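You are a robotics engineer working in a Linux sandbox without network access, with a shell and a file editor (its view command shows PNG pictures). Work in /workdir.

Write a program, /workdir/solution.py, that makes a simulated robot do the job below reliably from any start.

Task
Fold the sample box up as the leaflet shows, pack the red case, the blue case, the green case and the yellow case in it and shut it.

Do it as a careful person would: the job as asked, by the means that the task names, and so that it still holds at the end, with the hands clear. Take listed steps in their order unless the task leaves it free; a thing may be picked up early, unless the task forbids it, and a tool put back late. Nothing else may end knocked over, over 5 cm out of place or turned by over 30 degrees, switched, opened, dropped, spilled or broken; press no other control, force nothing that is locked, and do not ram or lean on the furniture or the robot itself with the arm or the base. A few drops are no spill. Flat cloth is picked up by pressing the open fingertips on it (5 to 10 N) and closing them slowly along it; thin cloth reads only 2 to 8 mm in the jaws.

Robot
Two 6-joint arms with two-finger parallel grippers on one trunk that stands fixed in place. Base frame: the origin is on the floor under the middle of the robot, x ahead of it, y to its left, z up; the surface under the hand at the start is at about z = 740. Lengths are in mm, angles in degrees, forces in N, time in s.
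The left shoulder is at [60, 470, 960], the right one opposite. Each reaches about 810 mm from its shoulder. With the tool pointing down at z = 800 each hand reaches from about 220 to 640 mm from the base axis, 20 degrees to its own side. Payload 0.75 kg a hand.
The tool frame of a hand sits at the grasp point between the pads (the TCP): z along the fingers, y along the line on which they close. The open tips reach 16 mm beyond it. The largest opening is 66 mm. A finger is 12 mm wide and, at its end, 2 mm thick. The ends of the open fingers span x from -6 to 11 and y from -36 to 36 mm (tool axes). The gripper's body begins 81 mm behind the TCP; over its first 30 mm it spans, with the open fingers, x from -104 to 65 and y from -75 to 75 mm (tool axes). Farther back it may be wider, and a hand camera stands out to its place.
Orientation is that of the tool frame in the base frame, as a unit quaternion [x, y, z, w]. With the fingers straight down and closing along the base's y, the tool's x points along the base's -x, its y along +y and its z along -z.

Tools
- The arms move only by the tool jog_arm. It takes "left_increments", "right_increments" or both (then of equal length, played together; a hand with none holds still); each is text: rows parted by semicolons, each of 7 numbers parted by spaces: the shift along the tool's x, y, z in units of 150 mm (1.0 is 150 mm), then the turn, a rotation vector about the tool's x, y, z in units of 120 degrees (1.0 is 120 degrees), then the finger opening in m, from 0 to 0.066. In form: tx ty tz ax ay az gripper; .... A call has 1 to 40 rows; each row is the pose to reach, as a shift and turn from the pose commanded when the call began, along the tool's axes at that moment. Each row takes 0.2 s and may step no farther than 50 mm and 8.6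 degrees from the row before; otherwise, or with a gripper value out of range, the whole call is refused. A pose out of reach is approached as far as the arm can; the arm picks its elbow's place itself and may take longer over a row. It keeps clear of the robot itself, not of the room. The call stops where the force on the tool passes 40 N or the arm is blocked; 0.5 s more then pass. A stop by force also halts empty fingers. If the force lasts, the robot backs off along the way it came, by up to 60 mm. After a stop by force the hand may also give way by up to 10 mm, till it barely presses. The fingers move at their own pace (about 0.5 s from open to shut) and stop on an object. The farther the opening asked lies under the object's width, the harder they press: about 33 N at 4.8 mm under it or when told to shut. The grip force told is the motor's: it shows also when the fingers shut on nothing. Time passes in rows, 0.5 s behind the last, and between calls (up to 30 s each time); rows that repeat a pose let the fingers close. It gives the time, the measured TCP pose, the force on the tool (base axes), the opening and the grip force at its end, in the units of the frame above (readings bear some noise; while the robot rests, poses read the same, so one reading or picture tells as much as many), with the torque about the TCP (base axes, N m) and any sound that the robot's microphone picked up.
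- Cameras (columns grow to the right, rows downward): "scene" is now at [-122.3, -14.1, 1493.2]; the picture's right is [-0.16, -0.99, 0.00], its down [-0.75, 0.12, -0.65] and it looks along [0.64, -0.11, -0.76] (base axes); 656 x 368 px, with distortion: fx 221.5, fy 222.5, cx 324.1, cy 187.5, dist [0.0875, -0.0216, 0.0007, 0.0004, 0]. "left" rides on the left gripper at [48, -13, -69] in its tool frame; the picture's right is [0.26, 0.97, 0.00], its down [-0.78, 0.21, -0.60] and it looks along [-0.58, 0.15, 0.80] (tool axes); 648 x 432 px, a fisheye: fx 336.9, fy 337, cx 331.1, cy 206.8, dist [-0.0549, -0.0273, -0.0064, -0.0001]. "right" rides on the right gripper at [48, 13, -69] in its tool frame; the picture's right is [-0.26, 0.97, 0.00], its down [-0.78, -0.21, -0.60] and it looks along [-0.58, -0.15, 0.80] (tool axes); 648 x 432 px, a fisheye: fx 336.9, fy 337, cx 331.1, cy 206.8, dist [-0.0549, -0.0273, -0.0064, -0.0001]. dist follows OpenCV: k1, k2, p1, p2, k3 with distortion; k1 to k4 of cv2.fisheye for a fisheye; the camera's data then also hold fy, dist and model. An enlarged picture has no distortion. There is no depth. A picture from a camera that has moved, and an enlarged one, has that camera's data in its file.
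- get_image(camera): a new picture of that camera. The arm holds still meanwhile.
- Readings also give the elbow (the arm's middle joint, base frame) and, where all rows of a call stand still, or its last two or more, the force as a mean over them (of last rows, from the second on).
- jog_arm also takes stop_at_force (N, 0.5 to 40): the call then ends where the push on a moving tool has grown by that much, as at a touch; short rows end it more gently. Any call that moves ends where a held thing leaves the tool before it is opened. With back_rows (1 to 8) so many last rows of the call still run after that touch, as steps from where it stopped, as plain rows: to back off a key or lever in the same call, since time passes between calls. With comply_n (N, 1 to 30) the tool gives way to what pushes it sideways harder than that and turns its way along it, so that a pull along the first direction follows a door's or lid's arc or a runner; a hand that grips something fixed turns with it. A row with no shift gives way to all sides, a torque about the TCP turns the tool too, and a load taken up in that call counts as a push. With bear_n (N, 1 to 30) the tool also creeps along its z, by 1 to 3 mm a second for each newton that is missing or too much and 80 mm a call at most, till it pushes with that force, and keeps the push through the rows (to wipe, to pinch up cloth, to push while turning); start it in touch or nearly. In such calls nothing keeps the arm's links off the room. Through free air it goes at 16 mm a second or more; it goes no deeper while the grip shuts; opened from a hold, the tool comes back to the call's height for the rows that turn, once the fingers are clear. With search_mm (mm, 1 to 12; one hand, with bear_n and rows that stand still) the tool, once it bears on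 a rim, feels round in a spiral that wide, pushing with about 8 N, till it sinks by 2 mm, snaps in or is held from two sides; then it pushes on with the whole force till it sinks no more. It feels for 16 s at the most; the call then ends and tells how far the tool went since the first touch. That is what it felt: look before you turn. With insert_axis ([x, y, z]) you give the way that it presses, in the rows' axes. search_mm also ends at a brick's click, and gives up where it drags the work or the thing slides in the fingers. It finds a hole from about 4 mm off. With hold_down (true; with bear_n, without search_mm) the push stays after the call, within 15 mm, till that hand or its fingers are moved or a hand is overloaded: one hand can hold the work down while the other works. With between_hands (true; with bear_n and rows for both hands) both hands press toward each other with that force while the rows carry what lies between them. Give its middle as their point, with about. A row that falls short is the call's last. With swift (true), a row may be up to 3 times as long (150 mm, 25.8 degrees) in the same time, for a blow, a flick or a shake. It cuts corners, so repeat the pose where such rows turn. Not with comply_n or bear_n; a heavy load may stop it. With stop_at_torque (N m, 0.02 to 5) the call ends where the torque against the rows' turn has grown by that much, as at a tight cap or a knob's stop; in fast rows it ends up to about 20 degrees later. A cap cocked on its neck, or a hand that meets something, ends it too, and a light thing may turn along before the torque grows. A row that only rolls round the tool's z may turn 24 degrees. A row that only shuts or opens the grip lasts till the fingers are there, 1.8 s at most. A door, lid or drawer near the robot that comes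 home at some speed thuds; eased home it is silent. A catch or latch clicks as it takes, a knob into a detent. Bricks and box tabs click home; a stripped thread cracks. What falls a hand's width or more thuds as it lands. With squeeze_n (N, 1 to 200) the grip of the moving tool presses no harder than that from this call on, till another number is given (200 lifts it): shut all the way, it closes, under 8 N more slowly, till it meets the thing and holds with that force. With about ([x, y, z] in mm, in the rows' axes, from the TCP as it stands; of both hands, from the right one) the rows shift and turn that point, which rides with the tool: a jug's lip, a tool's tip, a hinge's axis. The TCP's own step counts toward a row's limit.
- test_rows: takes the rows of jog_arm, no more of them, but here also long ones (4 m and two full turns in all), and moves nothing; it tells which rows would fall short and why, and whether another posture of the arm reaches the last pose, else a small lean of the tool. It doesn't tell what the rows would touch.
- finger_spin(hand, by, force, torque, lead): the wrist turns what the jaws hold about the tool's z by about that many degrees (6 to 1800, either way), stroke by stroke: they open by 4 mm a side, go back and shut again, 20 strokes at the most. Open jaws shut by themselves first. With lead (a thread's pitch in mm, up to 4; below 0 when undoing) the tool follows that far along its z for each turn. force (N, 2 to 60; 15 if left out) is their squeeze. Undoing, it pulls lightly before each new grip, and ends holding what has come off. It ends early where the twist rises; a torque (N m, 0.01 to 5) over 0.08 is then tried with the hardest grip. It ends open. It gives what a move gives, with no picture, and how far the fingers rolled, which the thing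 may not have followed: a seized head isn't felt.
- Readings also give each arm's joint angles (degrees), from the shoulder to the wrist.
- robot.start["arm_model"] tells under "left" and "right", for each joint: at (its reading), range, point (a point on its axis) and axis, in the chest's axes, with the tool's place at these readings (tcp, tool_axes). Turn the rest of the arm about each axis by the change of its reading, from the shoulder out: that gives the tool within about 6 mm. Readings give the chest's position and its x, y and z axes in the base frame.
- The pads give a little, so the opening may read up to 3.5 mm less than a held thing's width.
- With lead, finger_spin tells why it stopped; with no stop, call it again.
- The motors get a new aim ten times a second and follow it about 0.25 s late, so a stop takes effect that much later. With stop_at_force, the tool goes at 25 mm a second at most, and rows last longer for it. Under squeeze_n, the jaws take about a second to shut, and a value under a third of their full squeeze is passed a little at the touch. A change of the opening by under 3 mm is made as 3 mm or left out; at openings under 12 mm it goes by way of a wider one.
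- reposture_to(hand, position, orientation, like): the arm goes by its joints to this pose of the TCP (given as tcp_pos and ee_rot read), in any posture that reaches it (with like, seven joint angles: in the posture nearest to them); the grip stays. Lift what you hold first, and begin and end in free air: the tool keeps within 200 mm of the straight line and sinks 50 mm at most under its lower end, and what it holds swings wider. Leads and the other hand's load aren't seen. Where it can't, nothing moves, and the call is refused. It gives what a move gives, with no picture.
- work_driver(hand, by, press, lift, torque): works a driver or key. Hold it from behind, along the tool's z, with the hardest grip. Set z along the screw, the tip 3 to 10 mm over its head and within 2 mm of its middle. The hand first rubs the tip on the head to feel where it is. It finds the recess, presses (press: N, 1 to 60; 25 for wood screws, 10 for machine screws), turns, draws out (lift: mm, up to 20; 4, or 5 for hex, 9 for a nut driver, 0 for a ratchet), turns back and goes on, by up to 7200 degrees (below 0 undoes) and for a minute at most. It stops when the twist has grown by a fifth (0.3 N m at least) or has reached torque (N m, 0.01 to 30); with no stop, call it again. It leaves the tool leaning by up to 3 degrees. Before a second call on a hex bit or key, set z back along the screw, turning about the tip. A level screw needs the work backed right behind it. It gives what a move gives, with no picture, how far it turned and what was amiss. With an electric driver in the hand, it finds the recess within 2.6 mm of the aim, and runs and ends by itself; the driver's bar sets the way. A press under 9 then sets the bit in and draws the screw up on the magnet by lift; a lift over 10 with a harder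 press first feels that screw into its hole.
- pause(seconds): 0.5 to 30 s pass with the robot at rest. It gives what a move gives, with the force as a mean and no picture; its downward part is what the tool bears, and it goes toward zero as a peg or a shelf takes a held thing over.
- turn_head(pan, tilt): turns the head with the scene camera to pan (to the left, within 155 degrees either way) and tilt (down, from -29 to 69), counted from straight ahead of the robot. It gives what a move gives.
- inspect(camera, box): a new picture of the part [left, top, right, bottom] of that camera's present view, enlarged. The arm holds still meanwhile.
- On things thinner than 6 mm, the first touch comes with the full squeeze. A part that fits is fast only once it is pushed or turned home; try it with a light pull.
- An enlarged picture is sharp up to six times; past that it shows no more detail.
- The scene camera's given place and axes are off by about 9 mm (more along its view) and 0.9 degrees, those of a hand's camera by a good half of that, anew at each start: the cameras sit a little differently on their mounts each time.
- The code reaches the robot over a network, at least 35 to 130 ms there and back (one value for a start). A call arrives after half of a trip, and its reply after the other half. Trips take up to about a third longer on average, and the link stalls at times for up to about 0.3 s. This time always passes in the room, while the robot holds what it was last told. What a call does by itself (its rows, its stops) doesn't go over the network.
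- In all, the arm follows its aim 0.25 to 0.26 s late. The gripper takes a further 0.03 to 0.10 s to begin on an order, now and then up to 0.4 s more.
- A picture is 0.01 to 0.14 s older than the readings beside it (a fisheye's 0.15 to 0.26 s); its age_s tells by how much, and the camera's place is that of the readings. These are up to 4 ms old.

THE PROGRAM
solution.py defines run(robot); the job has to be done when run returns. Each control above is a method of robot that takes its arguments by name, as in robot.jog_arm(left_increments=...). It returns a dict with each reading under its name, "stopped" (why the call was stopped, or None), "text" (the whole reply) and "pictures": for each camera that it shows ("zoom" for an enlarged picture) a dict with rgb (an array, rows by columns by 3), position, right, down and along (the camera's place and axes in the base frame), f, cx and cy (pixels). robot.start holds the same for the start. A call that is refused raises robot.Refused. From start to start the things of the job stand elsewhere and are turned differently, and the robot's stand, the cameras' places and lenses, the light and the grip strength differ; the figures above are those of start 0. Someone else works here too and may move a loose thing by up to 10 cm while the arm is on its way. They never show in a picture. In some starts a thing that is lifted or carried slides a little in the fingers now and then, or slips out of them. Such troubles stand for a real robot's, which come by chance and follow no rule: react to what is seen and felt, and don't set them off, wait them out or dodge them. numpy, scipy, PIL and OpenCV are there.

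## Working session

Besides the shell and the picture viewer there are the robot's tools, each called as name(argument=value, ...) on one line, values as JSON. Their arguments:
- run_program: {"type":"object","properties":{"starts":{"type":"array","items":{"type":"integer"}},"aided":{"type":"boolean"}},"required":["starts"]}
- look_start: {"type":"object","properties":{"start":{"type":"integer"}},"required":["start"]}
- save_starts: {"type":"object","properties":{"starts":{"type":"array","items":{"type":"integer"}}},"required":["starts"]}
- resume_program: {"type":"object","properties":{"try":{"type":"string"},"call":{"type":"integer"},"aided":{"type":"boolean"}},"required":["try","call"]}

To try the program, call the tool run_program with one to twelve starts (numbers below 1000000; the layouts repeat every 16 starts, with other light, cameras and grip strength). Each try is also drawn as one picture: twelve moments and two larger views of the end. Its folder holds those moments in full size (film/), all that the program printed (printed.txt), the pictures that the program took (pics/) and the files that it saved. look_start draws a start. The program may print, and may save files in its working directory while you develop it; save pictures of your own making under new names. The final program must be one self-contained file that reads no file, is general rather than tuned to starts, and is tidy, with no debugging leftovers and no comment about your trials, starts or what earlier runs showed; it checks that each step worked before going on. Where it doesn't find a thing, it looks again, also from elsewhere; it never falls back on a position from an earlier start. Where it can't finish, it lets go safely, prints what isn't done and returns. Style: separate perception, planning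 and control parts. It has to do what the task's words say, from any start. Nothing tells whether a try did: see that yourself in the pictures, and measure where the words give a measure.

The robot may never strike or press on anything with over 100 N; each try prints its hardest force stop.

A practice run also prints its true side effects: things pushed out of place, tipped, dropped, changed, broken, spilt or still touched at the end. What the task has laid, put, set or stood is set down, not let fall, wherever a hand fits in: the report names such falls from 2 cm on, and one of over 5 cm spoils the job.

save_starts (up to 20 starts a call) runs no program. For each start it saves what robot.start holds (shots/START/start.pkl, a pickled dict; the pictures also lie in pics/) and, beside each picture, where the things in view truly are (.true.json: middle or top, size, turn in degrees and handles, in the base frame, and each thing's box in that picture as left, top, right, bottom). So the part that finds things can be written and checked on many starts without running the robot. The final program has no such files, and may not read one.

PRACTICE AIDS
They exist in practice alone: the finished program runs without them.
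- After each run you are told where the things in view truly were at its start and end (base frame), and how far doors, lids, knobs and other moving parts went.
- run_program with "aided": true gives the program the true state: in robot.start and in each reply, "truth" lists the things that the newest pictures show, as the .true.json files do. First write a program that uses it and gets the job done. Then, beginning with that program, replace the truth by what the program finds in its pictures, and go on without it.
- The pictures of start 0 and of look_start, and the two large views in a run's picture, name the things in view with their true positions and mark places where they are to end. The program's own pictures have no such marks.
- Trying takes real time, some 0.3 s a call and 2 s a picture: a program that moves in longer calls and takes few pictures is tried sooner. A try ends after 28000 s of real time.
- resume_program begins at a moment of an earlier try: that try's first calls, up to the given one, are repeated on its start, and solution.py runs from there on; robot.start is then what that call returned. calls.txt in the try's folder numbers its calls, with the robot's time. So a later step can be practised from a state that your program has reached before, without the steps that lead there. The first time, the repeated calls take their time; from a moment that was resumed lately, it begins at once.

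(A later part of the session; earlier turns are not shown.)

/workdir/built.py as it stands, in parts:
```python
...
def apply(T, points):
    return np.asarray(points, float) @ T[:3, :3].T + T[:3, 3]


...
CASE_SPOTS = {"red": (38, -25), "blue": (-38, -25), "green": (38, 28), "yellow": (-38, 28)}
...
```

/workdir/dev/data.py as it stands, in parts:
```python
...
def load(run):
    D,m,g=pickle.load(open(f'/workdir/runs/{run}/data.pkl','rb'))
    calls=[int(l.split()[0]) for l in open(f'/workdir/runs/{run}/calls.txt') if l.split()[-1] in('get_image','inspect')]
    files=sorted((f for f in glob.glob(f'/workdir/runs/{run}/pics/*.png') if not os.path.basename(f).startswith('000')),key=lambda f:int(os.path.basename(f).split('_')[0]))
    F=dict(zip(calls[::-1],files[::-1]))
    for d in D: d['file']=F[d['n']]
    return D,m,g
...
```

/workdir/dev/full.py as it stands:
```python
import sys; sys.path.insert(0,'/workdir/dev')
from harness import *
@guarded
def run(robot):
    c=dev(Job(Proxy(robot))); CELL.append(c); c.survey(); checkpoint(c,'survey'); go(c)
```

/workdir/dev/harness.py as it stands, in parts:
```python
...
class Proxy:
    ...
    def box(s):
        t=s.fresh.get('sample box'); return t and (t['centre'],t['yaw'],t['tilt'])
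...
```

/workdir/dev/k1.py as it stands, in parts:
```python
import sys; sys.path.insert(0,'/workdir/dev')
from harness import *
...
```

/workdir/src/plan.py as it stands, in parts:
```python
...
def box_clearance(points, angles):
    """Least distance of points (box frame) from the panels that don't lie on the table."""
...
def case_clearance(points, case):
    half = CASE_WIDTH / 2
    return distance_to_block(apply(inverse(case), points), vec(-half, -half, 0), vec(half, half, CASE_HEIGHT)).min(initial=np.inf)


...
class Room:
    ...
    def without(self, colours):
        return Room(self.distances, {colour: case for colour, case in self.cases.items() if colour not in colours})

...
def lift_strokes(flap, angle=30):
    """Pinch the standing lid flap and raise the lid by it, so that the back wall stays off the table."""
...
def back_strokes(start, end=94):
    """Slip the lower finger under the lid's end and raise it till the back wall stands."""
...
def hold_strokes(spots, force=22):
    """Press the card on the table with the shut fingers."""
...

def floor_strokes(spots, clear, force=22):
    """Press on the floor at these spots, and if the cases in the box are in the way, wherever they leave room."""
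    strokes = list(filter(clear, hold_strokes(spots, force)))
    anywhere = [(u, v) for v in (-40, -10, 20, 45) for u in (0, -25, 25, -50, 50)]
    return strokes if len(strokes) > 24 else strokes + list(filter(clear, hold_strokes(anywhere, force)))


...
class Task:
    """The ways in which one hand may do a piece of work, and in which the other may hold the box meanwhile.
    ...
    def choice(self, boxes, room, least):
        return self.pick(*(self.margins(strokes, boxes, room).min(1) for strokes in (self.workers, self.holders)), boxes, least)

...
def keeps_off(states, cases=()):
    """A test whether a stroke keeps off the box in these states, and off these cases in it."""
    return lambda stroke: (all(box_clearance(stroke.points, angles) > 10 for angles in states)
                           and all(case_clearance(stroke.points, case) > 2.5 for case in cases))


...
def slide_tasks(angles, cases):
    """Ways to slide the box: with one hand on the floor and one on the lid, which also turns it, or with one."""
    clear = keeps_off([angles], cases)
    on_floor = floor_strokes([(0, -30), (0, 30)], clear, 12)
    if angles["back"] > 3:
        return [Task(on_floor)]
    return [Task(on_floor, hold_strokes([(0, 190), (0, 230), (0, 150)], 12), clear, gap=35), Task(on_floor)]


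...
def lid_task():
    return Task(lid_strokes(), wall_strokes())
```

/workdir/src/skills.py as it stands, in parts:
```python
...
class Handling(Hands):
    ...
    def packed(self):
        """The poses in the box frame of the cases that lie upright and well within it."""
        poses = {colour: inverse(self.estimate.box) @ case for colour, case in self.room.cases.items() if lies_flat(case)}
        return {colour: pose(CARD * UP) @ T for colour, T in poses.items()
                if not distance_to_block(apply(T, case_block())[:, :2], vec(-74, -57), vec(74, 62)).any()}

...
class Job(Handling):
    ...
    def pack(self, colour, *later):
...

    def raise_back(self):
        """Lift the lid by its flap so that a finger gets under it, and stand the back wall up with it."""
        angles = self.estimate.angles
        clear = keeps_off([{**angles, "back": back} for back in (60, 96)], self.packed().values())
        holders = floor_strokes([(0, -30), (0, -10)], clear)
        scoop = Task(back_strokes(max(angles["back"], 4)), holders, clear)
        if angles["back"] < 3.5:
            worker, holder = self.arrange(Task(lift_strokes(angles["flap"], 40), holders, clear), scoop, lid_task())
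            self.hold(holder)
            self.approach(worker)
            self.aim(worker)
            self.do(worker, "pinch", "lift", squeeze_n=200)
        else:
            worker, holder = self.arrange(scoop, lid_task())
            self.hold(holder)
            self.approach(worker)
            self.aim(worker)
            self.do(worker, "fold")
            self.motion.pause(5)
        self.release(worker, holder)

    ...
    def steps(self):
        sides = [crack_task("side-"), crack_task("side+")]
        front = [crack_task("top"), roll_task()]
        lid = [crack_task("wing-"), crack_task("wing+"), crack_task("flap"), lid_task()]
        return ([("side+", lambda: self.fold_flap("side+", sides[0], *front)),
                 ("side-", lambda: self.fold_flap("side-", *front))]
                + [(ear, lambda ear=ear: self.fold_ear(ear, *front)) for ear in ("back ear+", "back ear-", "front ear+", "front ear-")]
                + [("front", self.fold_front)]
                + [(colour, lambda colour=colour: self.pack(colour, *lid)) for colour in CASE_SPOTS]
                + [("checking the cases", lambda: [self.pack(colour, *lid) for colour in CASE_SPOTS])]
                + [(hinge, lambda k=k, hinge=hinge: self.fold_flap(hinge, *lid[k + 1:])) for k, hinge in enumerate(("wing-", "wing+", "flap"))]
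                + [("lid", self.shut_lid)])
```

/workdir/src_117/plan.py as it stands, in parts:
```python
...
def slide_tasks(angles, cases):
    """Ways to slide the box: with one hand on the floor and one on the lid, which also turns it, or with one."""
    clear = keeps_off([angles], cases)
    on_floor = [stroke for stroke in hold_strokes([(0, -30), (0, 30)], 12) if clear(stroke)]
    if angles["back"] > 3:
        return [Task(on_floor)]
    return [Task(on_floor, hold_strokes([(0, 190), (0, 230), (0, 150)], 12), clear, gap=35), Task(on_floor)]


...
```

```bash
cd /workdir; python3 - <<'EOF'
import sys; sys.path.insert(0,'/workdir/dev'); from sub import sub
sub('plan.py',("""def floor_strokes(spots, clear, force=22):
    \"\"\"Press on the floor at these spots, and if the cases in the box are in the way, wherever they leave room.\"\"\"
    strokes = list(filter(clear, hold_strokes(spots, force)))
    anywhere = [(u, v) for v in (-40, -10, 20, 45) for u in (0, -25, 25, -50, 50)]
    return strokes if len(strokes) > 24 else strokes + list(filter(clear, hold_strokes(anywhere, force)))
""","""def floor_strokes(states, cases):
    \"\"\"Press on the floor where the box, in these states, and the cases in it leave room: at best between the cases.\"\"\"
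    for stroke in hold_strokes([(u, v) for u in (0, -4, 4, -9, 9, -25, 25, -48, 48) for v in (-30, -10, 12)]):
        off_cases = min((case_clearance(stroke.points, case) for case in cases), default=np.inf)
        off_box = min(box_clearance(stroke.points, angles) for angles in states) if off_cases > 0.5 else 0
        if off_box > 5:
            stroke.cost += 8 * max(10 - off_box, 0) + 15 * max(3.5 - off_cases, 0)
            yield stroke
"""),
("on_floor = floor_strokes([(0, -30), (0, 30)], clear, 12)","on_floor = [stroke for stroke in hold_strokes([(0, -30), (0, 30)], 12) if clear(stroke)]"))
sub('skills.py',("""        clear = keeps_off([{**angles, "back": back} for back in (60, 96)], self.packed().values())
        holders = floor_strokes([(0, -30), (0, -10)], clear)
        scoop = Task(back_strokes(max(angles["back"], 4)), holders, clear)
""","""        holders = list(floor_strokes([{**angles, "back": back} for back in (60, 96)], self.packed().values()))
        scoop = Task(back_strokes(max(angles["back"], 4)), holders)
"""),("""Task(lift_strokes(angles["flap"], 40), holders, clear)""","""Task(lift_strokes(angles["flap"], 40), holders)"""))
EOF
cat > /tmp/fs.py <<'EOF'
import sys,pickle; sys.path.insert(0,'/workdir/src'); sys.path.insert(0,'/workdir/dev')
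import os; os.chdir('/tmp')
from harness import *
import builtins; builtins.print=builtins._print
for p in ('117_start61/cp_flap.pkl','117_start60/cp_flap.pkl','117_start58/cp_flap.pkl','117_start63/cp_flap.pkl','117_start78/cp_flap.pkl','122_start61/cp_end.pkl'):
    c,n=pickle.load(open('/workdir/runs/'+p,'rb'))
    angles=c.estimate.angles; t=time.time()
    H=list(floor_strokes([{**angles, "back": back} for back in (60, 96)], c.packed().values()))
    print(p,len(H),round(time.time()-t,1),sorted(round(s.cost) for s in H)[:20:2])
    for W in (lift_strokes(max(angles['flap'],60),40),back_strokes(5)):
        ch=Task(W,H).choice(c.estimate.box[None],c.room.without(c.packed()),4)
        if ch: T=ch[1].runs['press'][0].tool; print('  ',ch[1].hand,apply(T,TIP)[:2],T[:3,2].round(2),T[:3,0].round(1),round(ch[1].cost),round(time.time()-t,1))
        else: print('   none')
EOF
python3 /tmp/fs.py
```

```text
117_start61/cp_flap.pkl 52 5.1 [5, 5, 8, 23, 23, 26, 26, 33, 36, 38]
   right [  0. -30.] [ 0.  0. -1.] [-1.  0.  0.] 5 5.3
   right [  0. -10.] [ 0.   0.3 -1. ] [-1.  0.  0.] 8 5.4
117_start60/cp_flap.pkl 81 5.1 [8, 8, 16, 16, 16, 16, 16, 17, 22, 25]
   right [  0. -10.] [ 0.   0.3 -1. ] [ 1. -0. -0.] 8 5.3
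   right [  0. -10.] [ 0.   0.3 -1. ] [ 1. -0. -0.] 8 5.5
117_start58/cp_flap.pkl 70 5.8 [8, 8, 16, 16, 16, 17, 21, 21, 25, 26]
   right [  0. -10.] [ 0.   0.3 -1. ] [-1.  0.  0.] 8 6.0
   right [  0. -10.] [ 0.   0.3 -1. ] [-1.  0.  0.] 8 6.3
117_start63/cp_flap.pkl 120 6.0 [8, 8, 11, 11, 16, 16, 16, 17, 20, 20]
   right [  0. -10.] [ 0.   0.3 -1. ] [-1.  0.  0.] 8 6.3
   right [  0. -10.] [ 0.   0.3 -1. ] [-1.  0.  0.] 8 6.5
117_start78/cp_flap.pkl 102 6.4 [8, 8, 10, 10, 16, 16, 19, 22, 22, 26]
   right [  0. -10.] [ 0.   0.3 -1. ] [ 1. -0. -0.] 8 6.8
   right [  0. -10.] [ 0.   0.3 -1. ] [-1.  0.  0.] 8 7.1
122_start61/cp_end.pkl 48 4.4 [63, 68, 68, 71, 71, 71, 77, 84, 84, 87]
   right [-48. -30.] [ 0.  0. -1.] [0. 1. 0.] 63 4.6
   right [-48. -30.] [ 0.   0.3 -1. ] [-0.  -1.  -0.3] 68 4.8
```

resume_program(try="122_start61", call=789, aided=true)

```text
start 61: the program ran to its end; ended at 1845 s after 348 calls; force stops 1, the hardest at 40 N; side effects: blue case was let fall 4 cm into its place; green case was let fall 4 cm into its place; picture: runs/123_start61/film.png
truly, at the start (base frame, mm): sample box middle [346.0, -18.0, 741.0], turned 5.0 degrees; red case middle [544.0, -477.0, 749.0], turned 180.0 degrees; sample box inside top [346.0, -16.0, 743.0], turned 5.0 degrees; blue case middle [479.0, -336.0, 749.0], turned -168.0 degrees; green case middle [419.0, 388.0, 749.0], turned -29.0 degrees; yellow case middle [660.0, 243.0, 749.0], turned 155.0 degrees; sample box back wall middle [338.0, 81.0, 741.0], turned to -0.0 degrees (shut 90.0, open 0.0); sample box inner wall middle [358.0, -168.0, 741.0], turned to 0.0 degrees (shut 90.0, open 0.0); sample box lid middle [331.0, 175.0, 741.0], turned to 0.0 degrees (shut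 90.0, open 0.0); sample box right back ear middle [452.0, 90.0, 741.0], turned to 0.0 degrees (shut 90.0, open 0.0); sample box wall top middle [356.0, -142.0, 741.0], turned to -0.0 degrees (shut 90.0, open 0.0); sample box left back ear middle [225.0, 71.0, 741.0], turned to 0.0 degrees (shut 90.0, open 0.0); sample box front wall middle [354.0, -117.0, 741.0], turned to -0.0 degrees (shut 90.0, open 0.0); sample box right lid wing middle [434.0, 186.0, 741.0], turned to 0.0 degrees (shut 90.0, open 0.0); sample box left lid wing middle [227.0, 169.0, 741.0], turned to 0.0 degrees (shut 90.0, open 0.0); sample box right side middle [460.0, -9.0, 741.0], turned to 0.0 degrees (shut 90.0, open 0.0)
truly, at the end (base frame, mm): sample box middle [377.0, -28.0, 741.0], turned -6.0 degrees; red case middle [311.0, -292.0, 760.0], turned 171.0 degrees; sample box inside top [377.0, -26.0, 743.0], turned -6.0 degrees; blue case middle [410.0, -53.0, 752.0], turned -108.0 degrees; green case middle [397.0, 38.0, 763.0], turned -6.0 degrees; yellow case middle [368.0, -35.0, 752.0], turned 78.0 degrees; sample box wall top middle [369.0, -101.0, 787.0], turned to 88.3 degrees (shut 90.0, open 0.0); sample box front wall middle [369.0, -104.0, 764.0], turned to 89.3 degrees (shut 90.0, open 0.0); sample box left front ear middle [307.0, -95.0, 764.0], turned to 89.6 degrees (shut 90.0, open 0.0); sample box lid flap middle [370.0, -93.0, 772.0], turned to 87.8 degrees (shut 90.0, open 0.0); sample box inner wall middle [370.0, -97.0, 765.0], turned to 90.7 degrees (shut 90.0, open 0.0); sample box left back ear middle [318.0, 52.0, 764.0], turned to 89.3 degrees (shut 90.0, open 0.0)
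truly, parts that move: sample box back wall turns from 90 (shut) to 0 (open) degrees: -0 at the start, -0.2 to 90.6 on the way, 87.1 at the end; sample box inner wall turns from 90 (shut) to 0 (open) degrees: 0 at the start, 0 to 90.7 on the way, 90.7 at the end; sample box lid turns from 90 (shut) to 0 (open) degrees: 0 at the start, -1 to 91.5 on the way, 91.5 at the end; sample box right back ear turns from 90 (shut) to 0 (open) degrees: 0 at the start, 0 to 90.9 on the way, 89.4 at the end; sample box wall top turns from 90 (shut) to 0 (open) degrees: -0 at the start, -0 to 88.8 on the way, 88.3 at the end; sample box left back ear turns from 90 (shut) to 0 (open) degrees: 0 at the start, 0 to 92.7 on the way, 89.3 at the end; sample box front wall turns from 90 (shut) to 0 (open) degrees: -0 at the start, -0 to 90.6 on the way, 89.3 at the end; sample box right lid wing turns from 90 (shut) to 0 (open) degrees: 0 at the start, 0 to 172 on the way, 101.5 at the end
```

```bash
cd /workdir; cut -c1-210 runs/123_start61/out.txt | sed -n '/== flap/,$p'
```

```text
== flap t 1575.5
   l touch tip [11.1  0.4  1.2] off [ 1.   0.4 -0.3] F [3.3 2.6 9.1] w 65.9 0.0  
   l draw tip [ 6.5 -0.9  1.1] off [ 6.3 -0.9 -0.4] F [7.8 4.  9.9] w 65.9 0.0  
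   l draw tip [ 5.5 -0.7  1.3] off [ 5.4 -0.7 -0.2] F [8.  3.6 9.5] w 65.9 0.1  
   l draw tip [ 4.5 -0.9  1.1] off [ 4.4 -0.9 -0.4] F [7.1 1.  8.2] w 65.9 0.0  
   l draw tip [ 1.8 -0.6  1.4] off [ 1.7 -0.6 -0.1] F [ 6.6  1.4 10.4] w 65.9 0.0  
   l draw tip [-8.7  1.2  1.6] off [-8.8  1.2  0.2] F [3.7 1.9 5.1] w 65.9 0.0  
   l press tip [3.4 0.8 1.2] off [ 0.3  0.8 -0.3] F [-1.  -2.1 22.7] w 65.3 0.0  
   l lift tip [4.2 0.8 8.8] off [-0.7  0.8 -0.3] F [ 5.   2.7 24.9] w 55.7 14.3  
   l tilt tip [-1.3  0.1 15.9] off [ 0.1  0.1 -0.5] F [ 4.4  3.6 26.7] w 48.6 6.7  
   l leave tip [10.7 -3.5 18.3] off [ 1.7 -3.5  2.7] F [-1.3 -1.8 -1.4] w 65.9 0.1  
sync 995 [378. -25.  -7.] err [-1.1 -1.4 -0.2]  flap:25/26 inner:79/90
   r press tip [  1.4 104.6  19.5] off [ 1.4  4.6 16.7] F [-2.6 -1.4 38.4] w 0.0 18.9  
   l fold tip [-39.7  -4.1  23.5] off [ 1.  -4.1  0.7] F [6.2 0.8 1.7] w 65.9 0.0  
   l press tip [-41.   -4.2  22.9] off [-0.3 -4.2  0.1] F [5.2 0.1 0.9] w 65.9 0.1  
   l leave tip [-18.9  -0.3  49.4] off [-0.1 -0.3  2.3] F [ 0.8 -0.4 -1. ] w 65.9 0.1  
   r leave tip [ 1.9 98.3 20.3] off [ 1.9 -1.7  2.5] F [-0.8  2.8  3.4] w 0.0 18.9  
sync 1022 [378. -25.  -7.] err [-0.7 -0.4 -0.2]  flap:66/66 inner:83/90
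CHECKPOINT flap call 1022
== lid t 1657.5
   r press tip [-49.9   7.    4.3] off [-1.9 -5.  -1.1] F [-1.3 -5.3 24.4] w 0.0 18.2  
   l pinch tip [ 8.3 -1.1 18.3] off [ 0.1 -1.1  0. ] F [0.6 2.  0. ] w 1.9 23.8  
   l lift tip [-5.2  0.9 73.7] off [ 0.2  0.9 -0.5] F [ 0.3  1.3 -0.1] w 1.9 23.6  
   l leave tip [ -1.2  -2.4 110.2] off [-0.3 -2.4  1.3] F [-0.6 -0.5 -1.1] w 30.1 0.3  
   r leave tip [-51.7   7.   17. ] off [-3.7 -5.  -3.4] F [-0.3  1.5 -1.3] w 0.0 17.7  
sync 1051 [377. -26.  -6.] err [-0.9 -0.8  0.4]  flap:65/65 lid:-0/-1 back:5/6
   r press tip [-52.3   7.2   4.4] off [-4.3 -4.8 -1. ] F [-1.4 -3.1 22.4] w 0.0 16.7  
   l fold tip [-38.9   0.9 191.6] off [1.8 0.9 0.2] F [2.7 2.2 0.4] w 65.9 0.0  
   l leave tip [188.9   0.7 218.2] off [-0.   0.7 -0.5] F [ 0.2 -0.1 -1.4] w 65.9 0.0  
   r leave tip [-51.7   7.7  18.9] off [-3.7 -4.3 -1.4] F [ 0.1  0.7 -0.6] w 0.0 16.1  
sync 1083 [377. -26.  -6.] err [-0.9 -1.5  0.4]  flap:64/65 lid:3/0 back:38/40
   r press tip [-5.4 -0.5 46.7] off [-0.4 -0.5  0.2] F [ 4.  -0.2 21.3] w 0.0 18.5  
   l fold tip [-72.6  -0.2  91.5] off [-0.1 -0.2 -1.1] F [3.  1.6 0.8] w 0.0 19.1  
   r off tip [39.   0.7 51.3] off [-1.   0.7 -1.2] F [ 1.6 -0.8  1.1] w 0.0 18.4  
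   l low tip [-81.    0.2  81.2] off [-1.3  0.2  0.1] F [1.9 2.3 2.4] w 0.0 18.8  
sync 1105 [377. -27.  -5.] err [ 0.1 -1.3  1. ]  lid:68/65 back:89/91
   lid short 4.16
sync 1111 [376. -27.  -6.] err [-0.8 -1.3  0.4]  lid:68/68 back:91/91
   lid short 1.84
sync 1117 [376. -27.  -6.] err [-0.8 -1.3  0.4]  lid:71/70 back:90/91 fe-:82/90
   lid short 0.04
   r brace tip [-12.6   1.6  48.1] off [ 0.4  1.6 -4.4] F [ 4.7 -1.1 -1.3] w 0.0 18.0  
   l tuck tip [-82.4  -0.4  72.8] off [-4.4  0.4  3.5] F [2.7 1.3 4.4] w 0.0 18.8  
   l tuck tip [-82.8  -0.3  70.4] off [-4.8  0.4  5.1] F [1.6 0.8 4.5] w 0.0 19.0  
   l tuck tip [-81.8  -0.5  64.7] off [-3.8  0.2  3.4] F [1.7 0.5 4.7] w 0.0 18.4  
   l tuck tip [-81.    0.1  58.7] off [-3.   0.8  1.4] F [2.4 1.  3.4] w 0.0 19.1  
   r leave tip [25.9  3.  67. ] off [0.9 3.  0.5] F [-2.4  1.1 -1.2] w 0.0 18.4  
   l press tip [-83.1   2.9  47.2] off [-2.   2.9 -0.4] F [2.2 0.8 2.9] w 0.0 19.2  
   l leave tip [-68.3  -0.2 107.7] off [ 0.7 -0.2  0. ] F [-2.  -2.  -1.2] w 0.0 18.8  
sync 1136 [376. -26.  -5.] err [-1.8 -0.8  1. ]  flap:70/88 wing-:99/94 lid:90/92 back:89/87 fe-:85/90
CHECKPOINT lid call 1136
CHECKPOINT end call 1137
```

View /workdir/runs/123_start61/film.png

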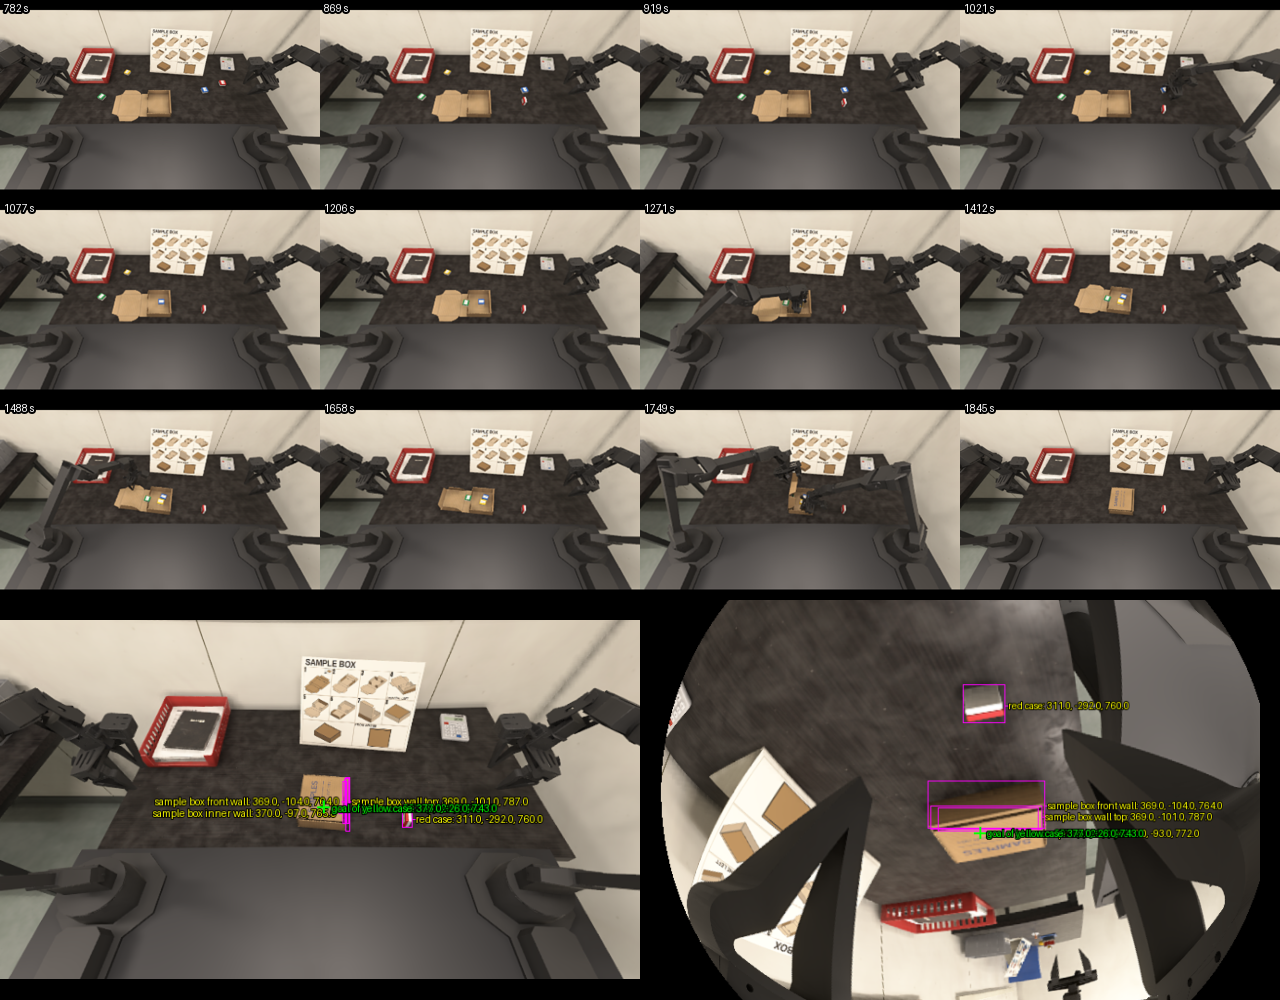

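```bash
cd /workdir; python3 - <<'EOF'
import sys; sys.path.insert(0,'/workdir/dev'); from sub import sub
sub('skills.py',("""                + [("checking the cases", lambda: [self.pack(colour, *lid) for colour in CASE_SPOTS])]
""","""                + [("checking the cases", lambda: self.check_cases(*lid))]
"""),("""                + [("lid", self.shut_lid)])
""","""                + [("checking the cases again", lambda: self.check_cases(lid_task())), ("lid", self.shut_lid)])
"""),("""    def raise_back(self):
""","""    def check_cases(self, *later):
        for colour in CASE_SPOTS:
            self.pack(colour, *later)

    def raise_back(self):
"""))
EOF
python3 build.py; cp -r src src_124; cp dev/full.py solution.py; cat dev/sum.py
```

```text
unused: []
unknown: []
2609 lines; longest 144
import re,glob,sys
for f in sorted(glob.glob(f'runs/{sys.argv[1]}*/out.txt')):
    L=open(f).read().split('\n'); out=[]; cur=None
    for l in L:
        if l.startswith('=='): cur=[l.split(' t ')[0][3:].replace('front ear','fe').replace('back ear','be')]; out.append(cur)
        elif cur is None: continue
        elif 'STOP' in l: cur.append('STOP' if 'force' in l else 'STOP('+l[8:70]+')')
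        elif ' tilt tip' in l: cur.append('c')
        elif 'slid to' in l: cur.append('s')
        elif '   grip ' in l: cur.append('g'+l.split()[1][0]+('!' if abs(float(l.split()[3])-40)>4 else ''))
        elif ' fold tip' in l: cur.append('F')
        elif ' crease tip' in l: cur.append('cr')
        elif ' roll tip' in l: cur.append('R')
        elif ' rock tip' in l: cur.append('rock')
        elif 'stuck' in l: cur.append('stuck')
        if 'click' in l: cur.append('*')
    print(f[5:-8],' | '.join(' '.join(c) for c in out))
    print('    ',[l for l in L if l.startswith('sync')][-1][:150] if any(l.startswith('sync') for l in L) else '', *[l for l in L if 'Error' in l or l.startswith('geom.Failed') or l.startswith('control.')])
```

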